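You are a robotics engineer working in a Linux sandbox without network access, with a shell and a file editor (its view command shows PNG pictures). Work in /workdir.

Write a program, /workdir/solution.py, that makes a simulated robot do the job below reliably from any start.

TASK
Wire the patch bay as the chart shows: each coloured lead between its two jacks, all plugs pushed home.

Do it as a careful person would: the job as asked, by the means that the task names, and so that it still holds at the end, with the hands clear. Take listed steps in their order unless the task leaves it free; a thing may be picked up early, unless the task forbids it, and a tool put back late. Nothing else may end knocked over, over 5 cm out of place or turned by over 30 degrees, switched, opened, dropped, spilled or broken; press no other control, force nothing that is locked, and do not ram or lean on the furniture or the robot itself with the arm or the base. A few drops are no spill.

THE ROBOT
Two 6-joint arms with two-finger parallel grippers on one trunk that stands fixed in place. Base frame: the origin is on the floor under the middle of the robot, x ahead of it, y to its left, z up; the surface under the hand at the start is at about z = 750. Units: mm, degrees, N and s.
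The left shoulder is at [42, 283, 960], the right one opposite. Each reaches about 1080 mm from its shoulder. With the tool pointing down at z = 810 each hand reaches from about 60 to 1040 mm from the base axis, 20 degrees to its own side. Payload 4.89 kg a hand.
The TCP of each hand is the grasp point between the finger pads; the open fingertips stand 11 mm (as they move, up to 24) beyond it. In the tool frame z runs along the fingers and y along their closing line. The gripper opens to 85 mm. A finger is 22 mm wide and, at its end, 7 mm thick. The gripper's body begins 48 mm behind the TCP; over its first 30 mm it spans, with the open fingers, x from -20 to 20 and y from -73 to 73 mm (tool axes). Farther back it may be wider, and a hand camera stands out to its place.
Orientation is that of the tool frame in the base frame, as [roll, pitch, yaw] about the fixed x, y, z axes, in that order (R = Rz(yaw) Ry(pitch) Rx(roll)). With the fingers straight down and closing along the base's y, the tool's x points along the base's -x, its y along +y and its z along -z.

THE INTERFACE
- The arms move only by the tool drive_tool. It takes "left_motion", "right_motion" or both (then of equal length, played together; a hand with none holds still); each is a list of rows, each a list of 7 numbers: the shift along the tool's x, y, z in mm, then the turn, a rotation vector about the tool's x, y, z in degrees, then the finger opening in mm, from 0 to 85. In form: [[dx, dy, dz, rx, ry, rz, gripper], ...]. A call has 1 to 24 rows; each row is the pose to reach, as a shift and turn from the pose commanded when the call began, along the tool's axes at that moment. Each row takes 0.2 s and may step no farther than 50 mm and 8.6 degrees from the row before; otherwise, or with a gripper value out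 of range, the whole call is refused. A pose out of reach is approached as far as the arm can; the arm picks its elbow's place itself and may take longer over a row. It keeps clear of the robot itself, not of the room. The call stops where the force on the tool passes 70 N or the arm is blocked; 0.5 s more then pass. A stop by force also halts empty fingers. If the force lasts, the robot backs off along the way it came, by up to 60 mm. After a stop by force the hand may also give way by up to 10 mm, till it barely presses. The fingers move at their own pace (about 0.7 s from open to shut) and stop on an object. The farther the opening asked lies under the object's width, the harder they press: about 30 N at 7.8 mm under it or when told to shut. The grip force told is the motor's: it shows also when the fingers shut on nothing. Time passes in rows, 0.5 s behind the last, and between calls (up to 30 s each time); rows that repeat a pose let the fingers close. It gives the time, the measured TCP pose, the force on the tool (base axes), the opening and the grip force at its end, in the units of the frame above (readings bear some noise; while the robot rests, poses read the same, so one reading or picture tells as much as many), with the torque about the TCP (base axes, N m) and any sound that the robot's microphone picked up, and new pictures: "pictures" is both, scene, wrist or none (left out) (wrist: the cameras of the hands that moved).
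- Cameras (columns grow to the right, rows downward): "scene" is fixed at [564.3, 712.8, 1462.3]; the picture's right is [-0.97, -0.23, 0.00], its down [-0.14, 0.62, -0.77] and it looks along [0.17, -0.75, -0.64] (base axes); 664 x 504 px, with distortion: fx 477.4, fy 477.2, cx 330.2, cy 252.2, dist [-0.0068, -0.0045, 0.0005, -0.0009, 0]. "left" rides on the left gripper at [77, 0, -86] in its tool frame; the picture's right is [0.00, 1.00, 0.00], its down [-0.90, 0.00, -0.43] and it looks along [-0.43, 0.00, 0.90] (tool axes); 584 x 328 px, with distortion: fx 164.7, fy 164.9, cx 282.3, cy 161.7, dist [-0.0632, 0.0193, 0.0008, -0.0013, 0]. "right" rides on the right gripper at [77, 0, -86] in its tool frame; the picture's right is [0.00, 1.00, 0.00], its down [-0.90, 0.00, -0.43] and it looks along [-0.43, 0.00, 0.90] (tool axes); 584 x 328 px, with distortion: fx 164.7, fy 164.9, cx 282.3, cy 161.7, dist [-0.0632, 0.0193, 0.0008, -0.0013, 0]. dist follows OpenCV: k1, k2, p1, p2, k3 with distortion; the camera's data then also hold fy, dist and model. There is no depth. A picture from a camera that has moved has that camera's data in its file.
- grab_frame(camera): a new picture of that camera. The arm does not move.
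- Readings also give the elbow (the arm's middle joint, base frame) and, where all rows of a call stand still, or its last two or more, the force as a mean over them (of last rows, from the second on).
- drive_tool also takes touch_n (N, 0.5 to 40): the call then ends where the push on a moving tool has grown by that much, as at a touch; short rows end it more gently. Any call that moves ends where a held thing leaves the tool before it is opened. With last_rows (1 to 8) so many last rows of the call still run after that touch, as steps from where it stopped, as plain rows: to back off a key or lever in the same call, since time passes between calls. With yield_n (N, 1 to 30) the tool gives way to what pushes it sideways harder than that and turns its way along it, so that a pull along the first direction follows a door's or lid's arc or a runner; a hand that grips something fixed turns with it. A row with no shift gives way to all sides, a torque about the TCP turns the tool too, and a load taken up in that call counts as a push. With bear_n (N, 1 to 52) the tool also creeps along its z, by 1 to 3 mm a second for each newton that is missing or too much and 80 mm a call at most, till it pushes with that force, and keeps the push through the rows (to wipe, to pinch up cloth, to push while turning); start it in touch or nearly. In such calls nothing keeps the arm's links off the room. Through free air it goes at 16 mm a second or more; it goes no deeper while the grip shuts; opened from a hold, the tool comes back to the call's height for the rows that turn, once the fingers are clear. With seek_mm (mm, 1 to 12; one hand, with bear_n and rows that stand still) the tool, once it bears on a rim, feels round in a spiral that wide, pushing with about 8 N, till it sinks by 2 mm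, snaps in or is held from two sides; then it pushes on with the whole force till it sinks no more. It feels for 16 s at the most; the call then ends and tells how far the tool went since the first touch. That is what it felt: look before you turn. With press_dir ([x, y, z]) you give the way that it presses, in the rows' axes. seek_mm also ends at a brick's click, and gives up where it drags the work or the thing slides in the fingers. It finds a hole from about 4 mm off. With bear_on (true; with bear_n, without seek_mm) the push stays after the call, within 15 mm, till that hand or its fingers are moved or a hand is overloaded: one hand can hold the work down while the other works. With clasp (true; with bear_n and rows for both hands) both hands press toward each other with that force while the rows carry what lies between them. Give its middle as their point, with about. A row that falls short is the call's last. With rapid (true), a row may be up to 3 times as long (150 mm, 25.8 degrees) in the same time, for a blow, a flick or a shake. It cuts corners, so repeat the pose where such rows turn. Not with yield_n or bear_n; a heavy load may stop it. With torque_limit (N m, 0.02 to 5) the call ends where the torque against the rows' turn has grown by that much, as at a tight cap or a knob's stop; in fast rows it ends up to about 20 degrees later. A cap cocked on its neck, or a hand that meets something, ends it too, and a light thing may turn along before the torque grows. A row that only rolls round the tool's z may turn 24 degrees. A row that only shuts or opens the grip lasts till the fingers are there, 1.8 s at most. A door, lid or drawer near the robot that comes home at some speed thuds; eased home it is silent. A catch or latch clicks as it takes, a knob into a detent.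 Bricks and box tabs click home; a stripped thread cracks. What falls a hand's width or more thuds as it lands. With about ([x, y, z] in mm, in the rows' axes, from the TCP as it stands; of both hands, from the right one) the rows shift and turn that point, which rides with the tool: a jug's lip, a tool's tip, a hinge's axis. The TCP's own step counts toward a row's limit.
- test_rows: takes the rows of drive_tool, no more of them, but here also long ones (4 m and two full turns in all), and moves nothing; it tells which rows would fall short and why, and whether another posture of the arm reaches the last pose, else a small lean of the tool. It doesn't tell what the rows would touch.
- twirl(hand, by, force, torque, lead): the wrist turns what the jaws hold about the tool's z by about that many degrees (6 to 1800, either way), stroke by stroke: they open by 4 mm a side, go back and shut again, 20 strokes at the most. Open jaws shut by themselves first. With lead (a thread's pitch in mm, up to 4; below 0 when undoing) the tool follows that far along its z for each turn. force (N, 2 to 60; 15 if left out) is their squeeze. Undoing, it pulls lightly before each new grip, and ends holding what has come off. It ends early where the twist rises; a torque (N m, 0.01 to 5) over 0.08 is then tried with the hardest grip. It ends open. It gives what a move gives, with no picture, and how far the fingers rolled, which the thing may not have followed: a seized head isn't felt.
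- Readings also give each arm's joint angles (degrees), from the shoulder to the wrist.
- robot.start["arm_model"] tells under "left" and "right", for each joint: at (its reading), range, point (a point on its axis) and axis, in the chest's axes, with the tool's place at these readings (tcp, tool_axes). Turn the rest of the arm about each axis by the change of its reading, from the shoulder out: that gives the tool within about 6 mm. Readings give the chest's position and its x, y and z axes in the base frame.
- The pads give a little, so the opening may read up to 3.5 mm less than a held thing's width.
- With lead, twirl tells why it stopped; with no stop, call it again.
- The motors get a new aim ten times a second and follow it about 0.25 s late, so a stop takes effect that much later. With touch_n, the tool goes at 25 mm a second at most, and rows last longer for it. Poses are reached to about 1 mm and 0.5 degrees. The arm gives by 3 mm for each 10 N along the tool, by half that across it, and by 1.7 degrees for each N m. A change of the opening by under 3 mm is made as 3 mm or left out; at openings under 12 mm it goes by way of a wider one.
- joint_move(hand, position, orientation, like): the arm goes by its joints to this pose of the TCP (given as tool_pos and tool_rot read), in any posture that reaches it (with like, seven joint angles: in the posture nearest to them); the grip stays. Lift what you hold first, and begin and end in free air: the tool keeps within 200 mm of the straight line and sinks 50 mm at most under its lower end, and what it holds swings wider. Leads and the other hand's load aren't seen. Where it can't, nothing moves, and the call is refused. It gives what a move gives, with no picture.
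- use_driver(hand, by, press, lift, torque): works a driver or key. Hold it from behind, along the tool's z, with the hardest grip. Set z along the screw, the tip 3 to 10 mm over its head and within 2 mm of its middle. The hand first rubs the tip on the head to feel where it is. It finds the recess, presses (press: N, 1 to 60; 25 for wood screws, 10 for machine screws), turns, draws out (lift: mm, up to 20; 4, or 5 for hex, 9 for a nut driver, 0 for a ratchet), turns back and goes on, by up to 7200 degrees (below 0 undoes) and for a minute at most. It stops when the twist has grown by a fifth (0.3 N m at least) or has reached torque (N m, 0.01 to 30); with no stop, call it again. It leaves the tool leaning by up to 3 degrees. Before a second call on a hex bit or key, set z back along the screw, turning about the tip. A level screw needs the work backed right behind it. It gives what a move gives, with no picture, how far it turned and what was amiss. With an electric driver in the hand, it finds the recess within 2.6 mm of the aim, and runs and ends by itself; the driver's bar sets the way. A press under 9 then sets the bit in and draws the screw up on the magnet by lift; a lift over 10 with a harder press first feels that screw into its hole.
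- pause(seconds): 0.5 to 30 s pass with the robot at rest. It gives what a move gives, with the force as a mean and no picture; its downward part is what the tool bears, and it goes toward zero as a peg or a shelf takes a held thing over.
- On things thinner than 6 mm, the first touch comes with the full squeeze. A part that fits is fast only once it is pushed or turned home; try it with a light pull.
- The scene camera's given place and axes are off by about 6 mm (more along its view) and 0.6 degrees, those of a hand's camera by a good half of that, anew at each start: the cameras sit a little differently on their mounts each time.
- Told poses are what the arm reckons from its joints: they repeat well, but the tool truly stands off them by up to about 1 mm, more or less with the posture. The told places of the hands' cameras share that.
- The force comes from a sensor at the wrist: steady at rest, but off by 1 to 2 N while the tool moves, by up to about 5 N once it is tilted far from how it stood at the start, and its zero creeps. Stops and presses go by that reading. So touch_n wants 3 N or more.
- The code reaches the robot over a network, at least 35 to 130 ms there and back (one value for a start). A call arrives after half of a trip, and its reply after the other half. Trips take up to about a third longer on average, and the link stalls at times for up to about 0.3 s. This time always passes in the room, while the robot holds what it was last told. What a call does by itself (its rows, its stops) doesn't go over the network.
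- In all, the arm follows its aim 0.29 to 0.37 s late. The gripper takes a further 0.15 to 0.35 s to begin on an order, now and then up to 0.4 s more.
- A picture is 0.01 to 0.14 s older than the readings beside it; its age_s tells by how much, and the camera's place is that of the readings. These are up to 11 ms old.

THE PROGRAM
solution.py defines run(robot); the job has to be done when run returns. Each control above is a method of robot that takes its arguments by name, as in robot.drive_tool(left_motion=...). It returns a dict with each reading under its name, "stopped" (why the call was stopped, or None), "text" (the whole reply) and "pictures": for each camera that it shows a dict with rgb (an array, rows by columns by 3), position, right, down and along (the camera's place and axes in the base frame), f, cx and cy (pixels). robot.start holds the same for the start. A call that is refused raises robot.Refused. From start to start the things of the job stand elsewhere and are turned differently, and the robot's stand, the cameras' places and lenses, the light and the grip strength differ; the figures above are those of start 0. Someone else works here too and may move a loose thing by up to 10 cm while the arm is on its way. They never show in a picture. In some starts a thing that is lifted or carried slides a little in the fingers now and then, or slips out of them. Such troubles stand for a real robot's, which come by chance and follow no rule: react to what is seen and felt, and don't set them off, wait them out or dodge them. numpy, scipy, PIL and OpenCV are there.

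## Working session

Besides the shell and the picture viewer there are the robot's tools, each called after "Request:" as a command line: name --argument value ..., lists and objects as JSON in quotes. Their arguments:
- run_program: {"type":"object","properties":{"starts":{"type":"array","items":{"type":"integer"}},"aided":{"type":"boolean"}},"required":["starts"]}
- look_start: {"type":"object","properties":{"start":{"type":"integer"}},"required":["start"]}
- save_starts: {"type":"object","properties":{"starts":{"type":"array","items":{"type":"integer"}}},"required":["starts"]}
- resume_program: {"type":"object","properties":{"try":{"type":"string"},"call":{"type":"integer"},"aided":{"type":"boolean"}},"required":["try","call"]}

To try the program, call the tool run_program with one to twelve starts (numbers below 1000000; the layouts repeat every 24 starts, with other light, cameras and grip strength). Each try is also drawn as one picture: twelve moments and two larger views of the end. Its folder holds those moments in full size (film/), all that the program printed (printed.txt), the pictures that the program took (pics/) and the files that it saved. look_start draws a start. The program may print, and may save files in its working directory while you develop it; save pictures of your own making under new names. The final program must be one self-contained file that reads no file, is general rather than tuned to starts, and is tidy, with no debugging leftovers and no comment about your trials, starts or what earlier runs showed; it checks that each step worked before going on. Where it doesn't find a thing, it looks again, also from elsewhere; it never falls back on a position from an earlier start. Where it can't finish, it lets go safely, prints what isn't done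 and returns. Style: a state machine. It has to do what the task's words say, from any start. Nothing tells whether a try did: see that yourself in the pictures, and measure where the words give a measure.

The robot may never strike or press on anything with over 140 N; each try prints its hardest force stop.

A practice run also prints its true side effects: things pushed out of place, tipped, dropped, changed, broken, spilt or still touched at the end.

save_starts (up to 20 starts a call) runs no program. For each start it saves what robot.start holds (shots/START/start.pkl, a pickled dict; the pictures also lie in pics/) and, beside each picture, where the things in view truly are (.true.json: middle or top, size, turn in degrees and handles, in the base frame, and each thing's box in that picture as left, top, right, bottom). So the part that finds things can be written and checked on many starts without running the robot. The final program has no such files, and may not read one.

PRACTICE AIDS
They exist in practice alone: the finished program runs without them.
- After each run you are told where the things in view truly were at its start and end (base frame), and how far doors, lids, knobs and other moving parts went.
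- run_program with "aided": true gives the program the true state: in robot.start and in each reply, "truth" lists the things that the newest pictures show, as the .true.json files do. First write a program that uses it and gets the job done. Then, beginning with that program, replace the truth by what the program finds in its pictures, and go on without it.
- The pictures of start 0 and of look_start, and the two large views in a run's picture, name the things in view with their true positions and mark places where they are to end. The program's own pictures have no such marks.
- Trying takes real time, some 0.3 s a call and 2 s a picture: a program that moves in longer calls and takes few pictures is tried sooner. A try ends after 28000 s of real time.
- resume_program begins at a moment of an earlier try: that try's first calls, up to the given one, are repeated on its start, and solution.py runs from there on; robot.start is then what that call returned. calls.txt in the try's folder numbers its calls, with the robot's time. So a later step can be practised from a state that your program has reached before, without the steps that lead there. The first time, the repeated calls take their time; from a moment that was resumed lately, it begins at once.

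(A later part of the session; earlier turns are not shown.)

```bash
cd /workdir && cat parts/k_job.py
```

```text
# -------------------------------------------------------------------- the job

class Job:
    """The state machine. Each state does one step, checks it and returns the next state."""
    SETBACKS_A_ROUND, ROUNDS, MOVES_A_LEAD, SHIFTS_A_LEAD = 8, 2, 3, 3

    def __init__(self, robot):
        self.work = Work(robot)
        self.space, self.arms = self.work.space, self.work.arms
        self.wiring, self.berths = {}, {}
        self.colour = self.options = self.jack = self.lean = None
        self.grasp = self.hold = self.carried = None
        self.views, self.fumbles = [], 0
        self.setbacks, self.moves, self.shifts, self.misses = (collections.Counter() for _ in range(4))
        self.leans, self.stowed = collections.defaultdict(list), set()
        self.searched, self.urgent, self.inspections, self.bay_sure = set(), [], 0, True

    def run(self):
        state = self.survey
        while state is not None:
            note("STATE", getattr(state, "func", state).__name__, self.colour)  #D
            try:
                state = state()
            except Exception as setback:
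                note("SETBACK", setback if isinstance(setback, Setback) else "BUG " + _tb.format_exc())  #D
                self.setbacks[self.colour] += 1
                if self.setbacks[self.colour] >= 2 * self.ROUNDS * self.SETBACKS_A_ROUND:
                    state = self.finish
                else:
                    state = self.shake_off if isinstance(setback, Snag) and self.grasp is None else self.recover

    def open_jacks(self, colour):
        return [jack for jack in self.wiring[colour] if jack not in self.space.seated]

    def unstarted(self):
        return [colour for colour in self.wiring if not self.space.jacks_of(colour)]

    # .................................................................. survey

    def survey(self):
        """Finds the bay and the chart, and reads the chart twice alike."""
        readings = []
        for view in self.work.sweep():
            self.work.find_fixtures(view)
            reading = self.space.chart and self.space.chart.read(view)
            if reading and reading in readings and self.space.bay:
                self.wiring = reading
                self.allot_berths()
                note(reading)  #D
                return self.calibrate
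            readings.append(reading)
        raise Setback("the bay or the chart could not be made out")

    def calibrate(self):
        """Calibrates each hand's camera that can see the bay."""
        done = []
        for arm in 2 * self.arms[::-1]:
            if arm not in done:
                self.work.find_fixtures(self.work.overview())
                with contextlib.suppress(Setback):
                    self.work.calibrate(arm)
                    done.append(arm)
                    self.work.align_scene(self.work.overview())
                note("   calibrated", [a.name for a in done])  #D
        if not done:
            self.wiring = {}
            raise Setback("the bay could not be looked at")
        return self.choose_lead

    # ............................................................ the order

    def column(self, colour, row=OUT):
        return dict(self.wiring[colour])[row]

    def waits(self, colour):
        """Whether a lead's second plug has to wait, since it would bar the way to another lead's jack in the back row."""
        return any(self.column(other) <= self.column(colour, IN) for other in self.to_the_right(colour))

    def allot_berths(self):
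        """Gives each waiting plug a front jack to stand in, if one is to spare; the others wait on the panel."""
        self.berths = {}
        for colour in sorted(filter(self.waits, self.wiring), key=self.column):
            needed = [jack for other, jacks in self.wiring.items() for jack in jacks if other not in self.berths]
            spare = [(IN, column) for column in (self.column(colour), self.column(colour) - 1) if column >= 0]
            if spare := [jack for jack in spare if jack not in [*needed, *self.berths.values()]]:
                self.berths[colour] = spare[0]

    def turn(self, colour):
        """Leads go in from left to right. A plug waits on the panel no longer than it must; berths are left last, from the right."""
        order = (0, self.column(colour))
        if colour in self.stowed:
            order = (1, -self.column(colour)) if colour in self.berths else (0, self.column(colour, IN) + 0.5)
        return self.setbacks[colour] // self.SETBACKS_A_ROUND, colour not in self.urgent[-1:], order

    def to_the_right(self, colour):
        return {other: jacks for other, jacks in self.wiring.items() if self.column(other) > self.column(colour)}

    def landing(self, colour):
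        """Which way from the first plug the second should stand: in front, or further left if it has to wait on the panel."""
        return -120.0 if self.waits(colour) and colour not in self.berths else -97.0

    def doubted(self):
        return [colour for colour, plug in self.space.loose.items() if not plug.score and colour not in self.searched]

    def choose_lead(self):
        space = self.space
        view = self.work.overview()
        moved = self.work.find_fixtures(view)
        self.work.sense_leads([view], self.unstarted())
        if moved or not self.bay_sure:
            self.bay_sure, views = True, self.work.view_bay(3)
            self.work.locate_bay(views)
            self.work.track_bay(views)
            self.work.align_scene(view)
            self.searched.clear()
        self.work.sense_standing([view], self.searched)
        waiting = [colour for colour in self.wiring if self.open_jacks(colour) and self.turn(colour)[0] < self.ROUNDS]
        if not waiting or any(arm.heard("pop") for arm in self.arms):
            return self.inspect
        due = min(waiting, key=self.turn)
        self.colour = colour = (self.doubted() or [due])[-1]
        self.options = Options(space, colour, min(self.wiring[colour]), self.landing(colour), self.leans[colour])
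        if not space.jacks_of(colour):
            return self.find_lead
        if self.misses[colour] >= 3 and self.may_unplug():
            return self.unplug
        return self.take_second if colour == due and (colour in self.stowed or not self.waits(colour)) else self.stow_second

    # ..................................................... a lead on the table

    def study(self, colour):
        """Looks at a lead on the table, and at its neighbours, from three sides."""
        self.views = []
        near = Outlook((170.0, 210.0, 270.0), (42.0, 56.0, 70.0, 84.0))
        for outlook in (Outlook((230.0, 280.0, 340.0), (58.0, 70.0, 84.0)), near, near):
            lead = self.space.lying[colour]
            self.views.append(self.work.look_at(lead.beads[:, :3], outlook, self.views))
            self.work.sense_leads(self.views, self.unstarted(), lead.middle)
            if colour not in self.space.lying:
                raise Setback(f"the {colour} lead is not where it was")

    def find_lead(self):
        space, colour, sweep = self.space, self.colour, self.work.sweep()
        while colour not in space.lying and (view := next(sweep, None)):
            self.work.sense_leads([view], self.unstarted())
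        if colour in space.lying and space.lying[colour].middle[2] < PANEL_Z - 10.0:
            self.study(colour)
        else:
            self.views = self.work.sense_fallen(colour)
        if colour not in space.lying:
            raise Setback(f"the {colour} lead is nowhere to be seen")
        if space.under_chart(colour):
            raise Setback(f"the {colour} lead is caught under the chart")
        return self.plan_lead

    def plan_lead(self):
        """Wires the lead from where it lies, unless it had better be laid elsewhere first."""
        space, colour, options = self.space, self.colour, self.options
        lead, plans = space.lying[colour], [(BLOCKED, None)]
        for arm, plug in itertools.product(self.arms, lead.plugs):
            clutter = space.clutter(colour).plus([beside(lead.beads, plug.centre, plug.axis, TIP, 60.0)])
            plans += [(grasp.cost + options.best(arm, grasp.slant, grasp.side)[0], grasp)
                      for grasp in wiring_grasps(space, arm, plug, lead.rest(plug), clutter)]
        cost, grasp = min(plans, key=lambda plan: plan[0])
        note("  direct", round(cost, 1), "least", round(options.least(), 1), len(lead.plugs), "plugs", grasp and (grasp.arm.name, grasp.slant, round(grasp.cost, 1), round(grasp.side), options.best(grasp.arm, grasp.slant, grasp.side)))  #D
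        if grasp is None or cost > options.least() + 7.0 and self.moves[colour] < self.MOVES_A_LEAD:
            move_cost, *move = plan_move(space, colour, options)
            note("  move", round(move_cost, 1))  #D
            if move_cost < cost and move_cost < BLOCKED and self.moves[colour] < 3 * self.MOVES_A_LEAD:
                return functools.partial(self.move_lead, colour, *move)
        return functools.partial(self.take_first, grasp) if grasp else self.clear_neighbour

    def clear_neighbour(self):
        """Lays the lead that is most in the way somewhere else."""
        tree = cKDTree(self.space.lying[self.colour].beads[:, :3])
        nearness = {colour: np.sum(tree.query(lead.beads[:, :3])[0] < 45.0) for colour, lead in self.space.lying.items()}
        for colour in sorted(nearness, key=nearness.get, reverse=True):
            if colour != self.colour and nearness[colour] and self.moves[colour] < 2 * self.MOVES_A_LEAD:
                self.study(colour)
                cost, *move = plan_move(self.space, colour)
                if cost < BLOCKED:
                    return functools.partial(self.move_lead, colour, *move)
        raise Setback("the lead cannot be taken hold of")

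    def pinch(self, grasp, colour):
        """Goes in, with a last look on the way, and shuts the fingers."""
        arm, (p, R) = grasp.arm, grasp.pose()
        self.work.go(arm, backed_off(p, R), R)
        arm.grip(grasp.opening)
        view = self.work.look(arm)
        if grasp.plug:
            lying = grasp.plug.centre[2] < LYING_Z + 0.1
            plug = refine_plug([view, *self.views], colour, grasp.plug, lying, 2.0) if self.views else grasp.plug
            (fit,), (shown,) = outline_fit(view, colour, plug.centre[None], plug.axis[None], 2.5, lying)
            note("   last look", (plug.centre - grasp.plug.centre).round(1), round(angle_between(plug.axis, grasp.plug.axis), 1), round(fit, 2), round(shown, 2), "|", against(plug, view, colour))  #D
            if self.views and shown > 0.5 and fit < 0.2 * shown or np.linalg.norm(plug.centre - grasp.plug.centre) > 7.0:
                raise Setback("the plug is not where it was")
            grasp = grasp.onto(plug)
            p, R = grasp.pose()
        elif view.sample(grasp.centre + 3.0 * sphere(20), view.mask(colour)).max() < 0.5:
            raise Setback("the cord is not where it was")
        self.grasp = grasp
        arm.tether = arm.p
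        if grasp.centre[2] > PANEL_Z - 10.0 or self.space.jacks_of(colour):
            self.searched.clear()
        arm.creep([backed_off(p, R, share) for share in (0.85, 0.65, 0.45, 0.3, 0.15, 0.0)], [R] * 6, 8.0)
        arm.settle(p, R)
        arm.grip(SHUT)
        note("   width", arm.width, arm.reply[arm.name + "_grasp_force"], (arm.p - p).round(1), arm.force.round(1))  #D
        low, high = (6.0 if grasp.behind else 10.0, 16.0) if grasp.plug else (1.2, 7.0)
        if not low < arm.width < high:
            raise Setback(f"the fingers stopped at {arm.width:.0f} mm")
        self.hold = Hold(grasp.slant, grasp.depth, grasp.behind)

    def pick_up(self, grasp, colour):
        self.pinch(grasp, colour)
        self.carried = colour
        del self.space.lying[colour]
        grasp.arm.line(grasp.arm.p + 30.0 * UP, step=8.0)

    def lay_down(self, bend, way):
        grasp, arm = self.grasp, self.grasp.arm
        places, axes = grasp.laying(bend, way, 20)
        self.work.go(arm, places[0], axes[0], grasp.load)
        self.work.look(arm)  #D
        arm.move(places[1:-1], axes[1:-1])
        arm.follow(*straight(arm.p, arm.R, places[-1], axes[-1], 4.0), touch_n=6.0)
        self.space.lying[self.carried] = Lead(beads(laid_out(bend, way), CORD_R))
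        self.let_go(OPEN)

    def let_go(self, opening):
        arm = self.grasp.arm
        self.grasp = self.hold = self.carried = None
        self.fumbles = 0
        arm.grip(opening)
        arm.feel_along(*straight(arm.p, arm.R, backed_off(arm.p, arm.R), arm.R, 7.0))

    def move_lead(self, colour, grasp, bend, way):
        note("  grasp", colour, grasp.arm.name, "plug" if grasp.plug else f"cord {grasp.length:.0f}", grasp.slant, grasp.mirrored, round(grasp.cost, 1), grasp.centre.round(), "to", bend.round(), round(bearing(way)))  #D
        self.moves[colour] += 1
        self.pick_up(grasp, colour)
        self.lay_down(bend, way)
        return self.find_lead

    def take_first(self, grasp):
        self.pick_up(grasp, self.colour)
        return self.bring_first

    def see_hang(self):
        """Where the second plug hangs from the upright held one, and which way it points, in the hand's axes; or None."""
        arm = self.grasp.arm
        arm.wait(1.0)
        held, view = self.hold.plug(arm), self.work.look(arm)
        note("   in hand", against(held, view, self.colour))  #D
        self.work.track_bay([view])
        loose = hanging_plug(view, self.work.look(), self.colour, held)
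        return loose and Plug((loose.centre - held.centre) @ arm.R, loose.axis @ arm.R)

    def bring_first(self):
        """Turns the held plug upright in front of the bay, sees how the lead hangs, and chooses the hand's lean."""
        grasp, arm, bay = self.grasp, self.grasp.arm, self.space.bay
        self.jack, lean = min(self.wiring[self.colour]), self.options.best(arm, grasp.slant, grasp.side)[1]
        shifts = np.array(list(itertools.product((-70.0, 0.0, 70.0, 140.0), (-90.0, -130.0, -180.0, -240.0), (180.0, 210.0, 240.0))))
        p, R = self.hold.upright(bay.jack(self.jack) + shifts @ bay.axes.T, lean)
        cost = self.space.cost(arm, p, R, arm.span, self.space.clutter(strict=True), 16.0, grasp.load)
        self.work.go(arm, p[np.argmin(cost + np.linalg.norm(shifts, axis=1) / 300)], R, grasp.load)
        hang = self.see_hang()
        if hang is None and self.setbacks[self.colour] < 2:
            raise Setback("the lead does not hang freely")
        rest, drop = np.cross(grasp.inward, grasp.axis), grasp.drop
        if hang:
            rest, drop = grasp.pose()[1] @ arm.R.T @ spin(UP * SWERVE) @ flat(arm.R @ hang.centre), -arm.R[2] @ hang.centre
        self.grasp = grasp = dataclasses.replace(grasp, rest=rest, drop=drop)
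        cost, self.lean = self.options.best(arm, grasp.slant, grasp.side)
        note("   side", round(grasp.side), round(cost, 1), self.jack, wrap(self.lean - bay.yaw).round(), "drop", round(drop))  #D
< truncated lines 278-301 >
..., *touching(HEADROOM), grasp.load)
        arm.tether = arm.p
        self.searched.clear()
        seen = self.see_hang()
        if hang.score and seen and np.linalg.norm(seen.centre - hang.centre) > 30.0:
            raise Setback("the hanging plug has caught on something")
        hang = seen or hang
        note("   landing", ((self.landing_spot() - self.space.bay.jack(self.jack)) @ self.space.bay.axes).round(), "shift", ((touching(HEADROOM)[0] - arm.p) @ self.space.bay.axes).round())  #D
        poses = [(arm.p, arm.R), touching(16.0), touching(-13.0)]
        arm.creep(*joined(poses, 4.0), 9.0)
        self.work.look(arm)  #D
        return self.seat_plug

    # ........................................................ plugs on the bay

    def seat_plug(self):
        arm, space, colour = self.grasp.arm, self.space, self.colour
        arm.creep(*straight(arm.p, arm.R, *self.hold.upright(space.bay.jack(self.jack) + SKIM * UP, self.lean), 5.0), 9.0)
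        view = self.work.look(arm)
        note("   in hand", against(self.hold.plug(arm), view, colour))  #D
        self.work.track_bay([view])
        self.bay_sure = False
        seating = Seating(arm, self.hold, space.bay.jack(self.jack), self.lean)
        if self.jack in self.wiring[colour]:
            seating.push_home()
            self.note_seated(self.jack, colour)
        else:
            seating.stand()
            space.loose[colour], self.misses[colour] = resting_plug(space.bay, self.jack), 0
            self.stowed.add(colour)
        self.bay_sure = True
        if self.jack[0] == OUT and self.open_jacks(colour):
            space.loose[colour] = Plug(self.landing_spot() + TIP * UP, -UP, 0.0)
            self.leans[colour].append(self.lean)
        self.let_go(NARROW)
        self.work.look(arm)  #D
        return self.choose_lead

    def note_seated(self, jack, colour):
        self.space.seated[jack], self.space.sags[colour] = colour, Sag()
        self.space.loose.pop(colour, None)
        self.misses[colour] = 0
        self.urgent = [other for other in self.urgent if other != colour]

    def locate_second(self):
        """Finds the loose plug of a lead whose other plug is home, and sees what has become of its neighbours."""
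        space, colour = self.space, self.colour
        self.searched.add(colour)
        self.views = []
        while len(self.views) < 6:
            anchor, plug = space.ends(colour)
            ahead = (plug.centre - anchor.centre) @ space.bay.axes[:, 1] < 10.0 and len(self.views) < 4
            outlook = Outlook((125.0, 150.0, 180.0, 220.0, 280.0) if plug.score else (200.0, 240.0, 290.0), (36.0, 46.0, 56.0, 66.0),
                              50.0, 27.0, -space.bay.axes[:, 1] if ahead else None, anchor.centre)
            self.views.append(self.work.look_at(plug.at(np.array([-24.0, 0.0, 24.0])), outlook, self.views))
            self.work.track_bay(self.views)
            found = loose_plugs(self.views, colour, space.bay, anchor) if len(self.views) > 1 else []
            if found:
                note("     ", against(found[0], self.views[-1], colour))  #D
                steady = np.linalg.norm(found[0].centre - plug.centre) < 3.0 and angle_between(found[0].axis, plug.axis) < 10.0
                space.loose[colour] = found[0]
                if steady and len(self.views) > 2 and found[0].score > 0.5:
                    self.work.sense_standing(self.views, self.searched)
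                    show(self.views, space)  #D
                    return
        show(self.views, space)  #D
        self.misses[colour] += 1
        space.loose[colour].score = 0.0
        raise Setback("the loose plug was not found")

    def may_unplug(self):
        """Setting a lead down afresh takes the room on its right; without that room it is the last thing to try."""
        return self.turn(self.colour)[0] > 0 or not any(self.space.jacks_of(other) for other in self.to_the_right(self.colour))

    def remedy(self, then, fault=0.0):
        """The state that stands a badly placed loose plug better, judged by how the bay will be when it is taken; or None."""
        space, colour, jack = self.space, self.colour, self.jack
        spot = space.bay.jack((OUT, self.column(colour))) + HANG_GAP * heading(space.bay.yaw + self.landing(colour))
        cost = wiring_cost(then, colour, jack) + fault + 6.0 * self.misses[colour]
        note("   placed", colour, ((space.loose[colour].centre - space.ends(colour)[0].centre) @ space.bay.axes).round(), "tip", ((space.loose[colour].at(TIP) - space.ends(colour)[0].at(BARREL_HALF)) @ space.bay.axes).round(), "tilt", round(angle_between(space.loose[colour].axis, -UP)), "cost", round(cost), "fault", round(fault))  #D
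        if cost < 9.0 or self.shifts[colour] >= self.SHIFTS_A_LEAD * (1 + self.turn(colour)[0]):
            return None
        gain = cost - wiring_cost(then.shifted(colour, Plug(spot + TIP * UP, -UP)), colour, jack)
        effort, *plan = plan_second(space, colour, spot, (0.0, BY_NECK))
        note("   remedy gain", round(gain, 1), "effort", round(effort, 1), *(plan[0] and (plan[0].arm.name, plan[0].slant, plan[0].behind, round(plan[0].cost, 1), wrap(plan[2] - space.bay.yaw).round().astype(int).tolist()) or ()))  #D
        if gain > 20.0 and effort > 20.0 and self.may_unplug():
            return self.unplug
        return functools.partial(self.shift_second, spot, *plan) if effort < min(gain, 70.0) else None

    def stow_second(self):
        """Sees that a loose plug is where it can wait: in its berth, or else upright on the panel, since a leaning one slides."""
        space, colour = self.space, self.colour
        self.locate_second()
        self.jack, plug = self.berths.get(colour, self.open_jacks(colour)[0]), space.loose[colour]
        if colour in self.berths and not rests_in(plug, space.bay, self.jack):
            return self.remedy(space) or self.bring_second
        note("   rests", colour, ((plug.at(TIP) - space.bay.jack(self.jack)) @ space.bay.axes).round()) if colour in self.berths else None  #D
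        if colour not in self.berths:
            ahead = {other: jacks for other, jacks in self.to_the_right(colour).items() if self.column(other) <= self.jack[1]}
            tilt = angle_between(plug.axis, -UP) - 14.0 * self.shifts[colour]
            if remedy := self.remedy(space.wired(ahead), 10.0 * ramp(tilt, 12.0, 22.0)):
                return remedy
        if self.waits(colour):
            self.stowed.add(colour)
        return self.choose_lead

    def take_second(self):
        """Finds the loose plug whose turn it is; if its neighbours are as they were, it goes to its jack."""
        self.locate_second()
        self.jack = self.open_jacks(self.colour)[0]
        return self.choose_lead if self.doubted() else self.remedy(self.space) or self.bring_second

    def bring_second(self):
        """Skims the loose plug to the chosen jack, unless a neighbour had better go first."""
        space, colour = self.space, self.colour
        cost, grasp, tips, leans = plan_second(space, colour, space.bay.bottom(self.jack))
        note("  second plan", round(cost, 1), *(grasp and (grasp.arm.name, grasp.slant, round(grasp.cost, 1), grasp.opening, "leans", wrap(leans - space.bay.yaw).round().astype(int).tolist(), ((tips - space.bay.jack(space.jacks_of(colour)[0])) @ space.bay.axes)[:, :2].round().astype(int).tolist()) or ()))  #D
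        for other in space.loose if cost > 14.0 else ():
            if 0 < abs(self.column(other) - self.column(colour)) <= 3 and other not in self.urgent and {colour, other} <= self.stowed:
                later = wiring_cost(space.wired({other: self.wiring[other]}), colour, self.jack)
                note("  after", other, round(later, 1))  #D
                if later < cost - 8.0 and wiring_cost(space, other, self.open_jacks(other)[0]) < cost - 4.0:
                    self.urgent = [*(lead for lead in self.urgent if lead != colour), colour, other]
                    return self.choose_lead
        self.misses[colour] += 1
        if cost > 70.0:
            raise Setback("the loose plug cannot be brought to its jack")
        self.skim(grasp, tips, leans)
        return self.seat_plug

    def skim(self, grasp, tips, leans):
        """Takes the loose plug, turns it upright and carries it along just above the panel."""
        self.pinch(grasp, self.colour)
        arm, plug, self.lean = grasp.arm, self.grasp.plug, leans[-1]
        self.space.loose[self.colour], self.space.sags[self.colour] = Plug(plug.centre, plug.axis, 0.0), Sag()
        arm.line(arm.p + self.grasp.lift, step=5.0)
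        arm.forget("pop")
        arm.feel_along(*joined([(arm.p, arm.R), *zip(*self.hold.upright(tips, leans))], 8.0), undo=True)

    def shift_second(self, spot, grasp, tips, leans):
        """Stands the loose plug on a better spot."""
        arm, colour = grasp.arm, self.colour
        self.shifts[colour] += 1
        self.skim(grasp, np.r_[tips, [spot + SKIM * UP]], np.r_[leans, leans[-1]])
        self.work.look(arm)  #D
        arm.follow(*straight(arm.p, arm.R, arm.p - (SKIM + 2.0) * UP, arm.R, 2.0), touch_n=TUG_N)
        self.space.loose[colour], self.misses[colour] = Plug(spot + TIP * UP, -UP, 0.0), 0
        self.let_go(NARROW)
        return self.choose_lead

    def unplug(self):
        """Draws the seated plug out again, so that the loose one hangs free and can be set down afresh."""
        space, colour = self.space, self.colour
        jack, lean = space.jacks_of(colour)[0], self.leans[colour][-1]
        plug, clutter = seated_plug(space.bay, jack), space.clutter(colour)
        self.misses[colour] = 0
        self.shifts[colour] += 1
        self.leans[colour].append(lean)
        rest = flat(space.loose[colour].centre - plug.centre)
        grasps = [grasp for arm in self.arms for grasp in wiring_grasps(space, arm, plug, rest, clutter) if grasp.cost < 25.0]
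        if not grasps:
            raise Setback("the seated plug cannot be taken hold of")
        grasp = min(grasps, key=lambda g: g.cost + angle_between(-g.inward, heading(lean)) / 10 + self.options.best(g.arm, g.slant, g.side)[0])
        note("  unplug grasp", grasp.arm.name, round(grasp.cost, 1), grasp.slant, round(grasp.side), round(wrap(bearing(-grasp.inward) - space.bay.yaw)))  #D
        arm, grasp.drop, self.views = grasp.arm, 1.5 * HANG_DROP, []
        self.pinch(grasp, colour)
        arm.line(arm.p + (SHAFT + SKIM) * UP, step=3.0)
        note("   pulled", arm.force.round(1), arm.width)  #D
        arm.forget("pop")
        if arm.width < 10.0:
            raise Setback("the plug did not come out")
        del space.seated[jack], space.loose[colour]
        self.stowed.discard(colour)
        self.carried = colour
        arm.feel_along(*straight(arm.p, arm.R, arm.p + (grasp.drop + HEADROOM) * UP, arm.R, 8.0))
        return self.bring_first

    # ................................................................ the end

    def put_back(self):
        """Lays the carried lead in the clear; if that fails again and again, it is lowered where it is."""
        arm = self.grasp.arm
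        self.fumbles += 1
        if self.fumbles > 3:
            self.carried = None
            arm.follow(*straight(arm.p, arm.R, arm.p - (arm.p[2] - TABLE_Z - 30.0) * UP, arm.R, 5.0), touch_n=5.0)
            return
        tip = self.hold.plug(arm).at(TIP)
        if self.space.bay.box().distance(tip) < HOVER - 10.0 and tip[2] > PANEL_Z - SHAFT:
            arm.feel_along(*straight(arm.p, arm.R, arm.p + (PANEL_Z + HOVER - tip[2]) * UP, arm.R, 8.0))
        options = self.options if self.carried == self.colour and self.fumbles == 1 else None
        cost, bend, way = Places(self.space, self.carried, options).choose(self.grasp)
        if cost >= BLOCKED:
            raise Setback("there is no place to lay the lead")
        self.lay_down(bend, way)

    def shake_off(self):
        """Frees the fingers of a cord: they open wide and, the next time, turn; where there is no room, the hand steps aside."""
        arm = next(arm for arm in self.arms if arm.tether is not None)
        R = arm.R @ spin(UP * 50.0 * (-1) ** sum(self.setbacks.values()) * (arm.opening == WIDE))
        if self.space.cost(arm, arm.p, R, WIDE, self.space.clutter()) < BLOCKED:
            arm.grip(WIDE)
            arm.follow(*straight(arm.p, arm.R, arm.p, R), touch_n=TUG_N)
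        else:
            aside = arm.p + 25.0 * unit(self.space.chance.normal(size=3) + UP)
            arm.follow(*straight(arm.p, arm.R, aside, arm.R, 5.0), touch_n=TUG_N)
        return self.choose_lead

    def recover(self):
        """Puts down what the hand holds and draws back, so that the lead can be looked at afresh."""
        if self.carried and self.grasp.arm.width > 1.2:
            self.put_back()
        if self.grasp is not None:
            if self.colour in self.space.loose and self.grasp.arm.width > 1.2 and self.hold:
                held = self.hold.plug(self.grasp.arm)
                self.space.loose[self.colour] = Plug(held.centre, held.axis, 0.0)
            self.let_go(OPEN)
        if self.wiring:
            return self.choose_lead
        return self.survey if self.setbacks[None] < 3 else self.finish

    def inspect(self):
        """Sees that each plug stands in its jack. One that does not show there is taken up again, as is the least clear after a pop."""
        space, popped = self.space, sum(arm.forget("pop") for arm in self.arms)
        self.inspections += not popped
        if self.inspections > 2:
            return self.finish
        scores = self.work.judge_seated()
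        for rank, jack in enumerate(sorted(scores, key=scores.get)):
            if scores[jack] < (0.5 if rank < popped else 0.15):
                colour = space.seated.pop(jack)
                space.loose.pop(colour, None)
                self.stowed.discard(colour)
                if space.jacks_of(colour):
                    space.loose[colour] = Plug(space.bay.jack(jack) + TIP * UP, -UP, 0.0)
                    self.stowed.add(colour)
                self.searched.clear()
        return self.choose_lead if any(self.open_jacks(colour) for colour in self.wiring) else self.finish

    def finish(self):
        if self.grasp is not None:
            with contextlib.suppress(Setback):
                self.let_go(OPEN)
        for arm in self.arms:
            try:
                self.work.park(arm)
            except Setback as setback:
                print(f"The {arm.name} arm is not drawn back: {setback}")
        if not self.wiring:
            print("Not done: the bay or the chart could not be made out, so no lead is wired.")
        for colour in self.wiring:
            for row, column in self.open_jacks(colour):
                print(f"Not done: the {colour} plug in {('OUT', 'IN')[row]} jack {column + 1}.")
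        return None


def run(robot):
    watch(robot)  #D
    Job(robot).run()
```

```bash
cd /workdir && sed -n 275,305p parts/k_job.py; cat parts/j_work.py
```

```text
        self.grasp = grasp = dataclasses.replace(grasp, rest=rest, drop=drop)
        cost, self.lean = self.options.best(arm, grasp.slant, grasp.side)
        note("   side", round(grasp.side), round(cost, 1), self.jack, wrap(self.lean - bay.yaw).round(), "drop", round(drop))  #D
        if cost > self.options.least() + 20.0:
            raise Setback("the lead hangs the wrong way round")
        return functools.partial(self.land_second, hang or Plug(drop * self.hold.axis, self.hold.axis, 0.0))

    def landing_spot(self):
        """Where the second plug's tip is set down: under the place that its cord will hold it in, or in a jack close by."""
        space, colour, grasp = self.space, self.colour, self.grasp
        gap = max(np.linalg.norm(grasp.rest), HANG_GAP)
        if self.waits(colour) and colour not in self.berths:
            return space.bay.jack(self.jack) + gap * heading(self.lean + grasp.side)
        spot = space.bay.jack(self.jack) + min(gap + 12.0, 70.0) * heading(self.lean + grasp.side)
        mouths = [space.bay.jack((IN, self.column(colour))), space.bay.jack(self.berths.get(colour, max(self.wiring[colour])))]
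        return next((mouth for mouth in mouths[::-1] if np.linalg.norm(mouth - spot) < 17.0), spot)

    def land_second(self, hang):
        """Sets the hanging plug down first, and then brings the held one over its jack."""
        grasp, arm = self.grasp, self.grasp.arm
        R = self.hold.upright(np.zeros(3), self.lean)[1]

        def touching(height):
            tip = R @ (hang.at(TIP) - TIP * self.hold.axis)
            return self.hold.upright(self.landing_spot() - tip + height * UP, self.lean)

        self.work.go(arm, *touching(HEADROOM), grasp.load)
        arm.tether = arm.p
        self.searched.clear()
        seen = self.see_hang()
        if hang.score and seen and np.linalg.norm(seen.centre - hang.centre) > 30.0:


# ---------------------------------------------------------- moving and looking

class Work:
    """The moves and the looks that the job's steps are made of."""

    def __init__(self, robot):
        self.robot = robot
        pictures = robot.start["pictures"]
        self.arms = [Arm(robot, name) for name in ("left", "right")]
        self.scene = Camera("scene", pictures["scene"])
        views = [View(self.scene, pictures["scene"])] + [View(arm.camera, pictures[arm.name], arm.width) for arm in self.arms]
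        self.space = Space(self.arms, Table(views))

    def travel(self, arm, p, R, load=None):
        """A hand that has been among the cords feels its way until it is out of their reach."""
        route = Route(self.space, arm, p, R, load)
        places, axes = route.poses(0.55 if load or route.daring or arm.tether is not None else 1.0)
        if route.daring:
            arm.tether = arm.p
            arm.feel_along(places, axes)
            places, axes, arm.tether = places[:0], axes[:0], None
        elif arm.tether is not None:
            near = np.sum(np.maximum.accumulate(np.linalg.norm(places - arm.tether, axis=1)) < CORD_LENGTH + 70.0)
            arm.feel_along(places[:near], axes[:near])
            places, axes, arm.tether = places[near:], axes[near:], None
        arm.move(places, axes)
        if load is None:
            arm.tare()

    def go(self, arm, p, R, load=None):
        """Takes one arm through free air, with the other out of its way."""
        for other in self.arms:
            if other is not arm:
                self.park(other)
        self.travel(arm, p, R, load)

    def park(self, arm):
        if not arm.parked:
            self.travel(arm, *self.space.rest_pose(arm))
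            arm.grip(OPEN)
            arm.stand_by()
            arm.parked = True

    def overview(self):
        """A view from the scene camera with both arms drawn back."""
        for arm in sorted(self.arms, key=lambda arm: arm.p[2]):
            self.park(arm)
        return self.look()

    def look(self, arm=None):
        """A new view from a hand's camera, or from the scene camera."""
        camera = arm.camera if arm else self.scene
        reply = self.robot.grab_frame(camera=camera.name)
        view = self.space.mark(View(camera, reply["pictures"][camera.name], arm.width if arm else None), arm)
        dump(view, reply, arm, self.space)  #D
        return view

    def look_at(self, points, outlook, taken=(), arms=None):
        """A view of the points unlike those taken, by the same arm as they, or else by the arm that is best placed."""
        arms = arms or [arm for arm in self.arms if not taken or arm.camera is taken[0].camera]
        plans = [(*self.space.viewpoint(arm, points, outlook, taken), arm) for arm in arms]
        cost, p, R, arm = min(plans, key=lambda plan: plan[0] + 1.5 * plan[3].parked)
        note("   look_at", arm.name, [round(plan[0], 1) for plan in plans], p.round())  #D
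        if cost >= BLOCKED:
            raise Setback("there is no place to look from")
        self.go(arm, p, R)
        arm.grip(OPEN)
        return self.look(arm)

    def sweep(self):
        """Views of the whole table: from the scene camera, then from the hands, one stretch after the other."""
        table = self.space.table
        yield self.overview()
        yield self.look()
        for side in np.linspace(table.left - 170, table.right + 170, 5):
            for depth in (table.front + 130, table.front + 400):
                patch = plane_grid(table.point(depth, side), table.axes, (110, 140), 70.0).reshape(-1, 3)
                with contextlib.suppress(Setback):
                    yield self.look_at(patch, Outlook((300.0, 380.0, 460.0), (40.0, 55.0, 70.0)))

    def find_fixtures(self, view):
        """Takes the chart and the bay from a wide view; tells whether the bay is new or has been moved."""
        space, table = self.space, self.space.table
        middle, square = (table.left + table.right) / 2, bearing(table.axes[:, 0]) - 90.0
        chart, strength = search_chart(view, table.point(table.front + 400, middle), 360, square + np.arange(-44.0, 45.0, 2.0))
        note("   fixtures: chart", chart.foot.round(), round(chart.yaw, 1), round(strength, 3))  #D
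        if strength > 0.5:
            space.chart = chart
        bay, strength = search_bay([view], table.point(table.front + 280, middle), 320, square + np.arange(-44.0, 45.0), space.seated)
        before = search_bay([view], space.bay.centre, 4.0, [space.bay.yaw], space.seated)[1] if space.bay else 0.0
        note("   fixtures: bay", bay.centre.round(), round(bay.yaw, 1), round(strength, 3), round(before, 3))  #D
        moved = strength > max(0.025, 1.08 * before) and (space.bay is None or np.abs(bay.jacks() - space.bay.jacks()).max() > 6.0)
        if moved:
            space.bay = bay
        space.mark(view, next((arm for arm in self.arms if arm.camera is view.camera), None))
        return moved

    def view_bay(self, count, arms=None):
        views = []
        for _ in range(count):
            views.append(self.look_at(self.space.bay.jacks(), Outlook((170.0, 210.0, 260.0, 320.0), (52.0, 66.0, 80.0)), views, arms))
        return views

    def locate_bay(self, views, shifts=(0.0,)):
        """Finds the bay near its place in a hand's views, and which of the shifts of the camera along its view fits best."""
        space, camera, matches = self.space, views[0].camera, []
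        for mount in camera.mount + np.outer(shifts, np.eye(6)[2]):
            camera.mount = mount
            matches.append((*search_bay(views, space.bay.centre, 56.0, space.bay.yaw + np.arange(-4.0, 4.1, 0.5), space.seated, 1.0, 4.0), mount))
        bay, strength, camera.mount = max(matches, key=lambda match: match[1])
        note("   locate", (bay.centre - space.bay.centre).round(1), round(bay.yaw - space.bay.yaw, 1), camera.mount[2].round(1), round(strength, 3))  #D
        if strength < 0.03:
            raise Setback("the bay is not where it seemed to be")
        space.bay = bay

    def calibrate(self, arm):
        """Learns from views of the jacks how this arm's camera sits."""
        space, views = self.space, self.view_bay(5, [arm])
        arm.camera.mount = np.zeros(6)
        self.locate_bay(views, (0.0, -6.0, 6.0, -12.0, 12.0))
        for least in (16, 30, 45):
            sightings = [sighting for view in views for sighting in sight_jacks(view, space.bay, 7.0, space.seated)]
            if len(sightings) < least:
                raise Setback("too few jacks show")
            space.bay = fit_bay(sightings, space.bay, arm.camera)
            note("   calibrate", arm.name, len(sightings), space.bay.centre.round(1), round(space.bay.yaw, 2), arm.camera.mount.round(2))  #D

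    def align_scene(self, view):
        """Corrects the scene camera's place by where its view shows the bay."""
        bay = self.space.bay
        seen, strength = search_bay([view], bay.centre, 24.0, [bay.yaw], self.space.seated, 1.0)
        if strength > 0.02:
            self.scene.mount[:3] += view.told_axes.T @ (bay.centre - seen.centre)
        note("   align", (bay.centre - seen.centre).round(1), round(strength, 3))  #D

    def track_bay(self, views):
        """Follows the bay, which is not fixed, by the jacks that the views show."""
        space = self.space
        sightings = [s for view in views for s in sight_jacks(view, space.bay, 6.0, space.taken())]
        if len(sightings) > 1:
            bay = fit_bay(sightings, space.bay)
            note("   bay", len(sightings), (bay.centre - space.bay.centre).round(1), round(bay.yaw - space.bay.yaw, 2))  #D
            space.bay = bay

    def sense_standing(self, views, sure):
        """Follows the leads on the bay. A loose plug that no longer shows at its place is doubted, unless it is sure."""
        space, close = self.space, len(views) > 2
        for colour, plug in space.loose.items():
            if plug.score and colour not in sure:
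                seen = refine_plug(views, colour, plug) if close else plug
                if close and seen.score > 0.5 and angle_between(seen.axis, plug.axis) < 25.0:
                    plug = seen
                missing = absence(views, colour, plug, 3.0 if close else 8.0)
                if close or missing > 0.15: note("   standing", colour, round(seen.score, 2), (seen.centre - space.loose[colour].centre).round(1), "absence", round(missing, 2), against(plug, views[-1], colour))  #D
                space.loose[colour] = Plug(plug.centre, plug.axis, plug.score * (missing < 0.2))
        for colour in set(space.seated.values()) if close else ():
            space.sags[colour] = space.sags.get(colour, Sag()).refit(views, colour, arch(*space.ends(colour)))

    def sense_fallen(self, colour):
        """Looks for the plugs of a lead that has fallen on the bay; gives the views taken."""
        space, views = self.space, self.view_bay(4)
        spots = plane_grid(space.bay.centre, space.bay.axes, BAY_HALF + 30.0, 4.5).reshape(-1, 1, 3) + UP * np.arange(-20.0, 60.0, 4.5)[:, None]
        plugs = find_plugs(views, colour, spots[space.bay.box().distance(spots) > 4.0], False)
        plugs = [plug for plug in plugs if plug.score > 0.55 and space.bay.sunk(plug.at(TIP)) < 6.0]
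        space.lying.pop(colour, None)
        if plugs:
            space.lying[colour] = Lead(NO_BEADS, plugs[:2])
        show(views, space)  #D
        return views

    def judge_seated(self):
        """How clearly each seated plug shows at its full depth, from 0 to 1."""
        space, scores = self.space, {}
        shifts = np.mgrid[-3:3.1:1.5, -3:3.1:1.5, -1.5:3.1:1.5].reshape(3, -1).T
        for _, jacks in itertools.groupby(sorted(space.seated, key=lambda jack: jack[1]), key=lambda jack: jack[1] // 3):
            plugs, views = {jack: seated_plug(space.bay, jack) for jack in jacks}, []
            for _ in range(4):
                views.append(self.look_at(np.array([plug.centre for plug in plugs.values()]),
                                          Outlook((140.0, 170.0, 210.0, 260.0), (36.0, 46.0, 56.0), 55.0, 27.0), views))
            for jack, plug in plugs.items():
                fits = [plug_scores([view], space.seated[jack], plug.centre + shifts, np.tile(plug.axis, (len(shifts), 1))) for view in views]
                scores[jack] = np.sort(fits, axis=0)[1:].mean(0).max()
        note("   judged", {jack: round(score, 2) for jack, score in scores.items()})  #D
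        return scores

    def sense_leads(self, views, colours, centre=None):
        """Updates the leads that lie on the table: all over it, or closely and with their plugs round a centre."""
        space, table = self.space, self.space.table
        close = centre is not None
        step = 1.5 if close else 3.0
        floor = (plane_grid(flat(centre) + UP * LYING_Z, table.axes, (240, 240), step) if close else
                 plane_grid(table.point(table.front + 290, (table.left + table.right) / 2, BARREL_R), table.axes,
                            (350, (table.left - table.right) / 2), step))
        outside = (table.margin(floor) < -15) | (floor @ table.axes[:, 0] > table.front + 630) | (space.bay.box().distance(floor) < 1)
        floor[outside] = np.nan
        for colour in sorted(colours, key=lambda c: c == "white"):
            cord = trace_lead(views, colour, table, floor, step)
            if colour == "white":
                for plug in (plug for other, lead in space.lying.items() if other != colour for plug in lead.plugs):
                    cord = cord[plug.distance(cord[:, :3]) > 6.0]
            plugs = lying_plugs(views, colour, cord) if close else []
            known = space.lying.pop(colour, None)
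            if known:
                shown = np.sum([view.sample(known.beads[:, :3], view.layer(colour, True))[:, 1] > 0.9 for view in views], axis=0)
                within = np.abs((known.beads[:, :3] - centre) @ table.axes).max(1) < 236 if close else True
                unseen = known.beads[~(within & (shown > 0))]
                if len(unseen) and len(cord):
                    gaps = cKDTree(cord[:, :2]).query(unseen[:, :2])[0]
                    if gaps.min() < 60:
                        unseen = unseen[gaps > 12]
                    elif len(cord) > 0.6 * len(unseen) and (plugs or not close):
                        unseen = NO_BEADS
                    else:
                        cord, plugs = NO_BEADS, []
                cord = np.concatenate([cord, unseen])
            if len(cord) > 5:
                space.lying[colour] = Lead(cord, plugs)
        show(views, space)  #D
```

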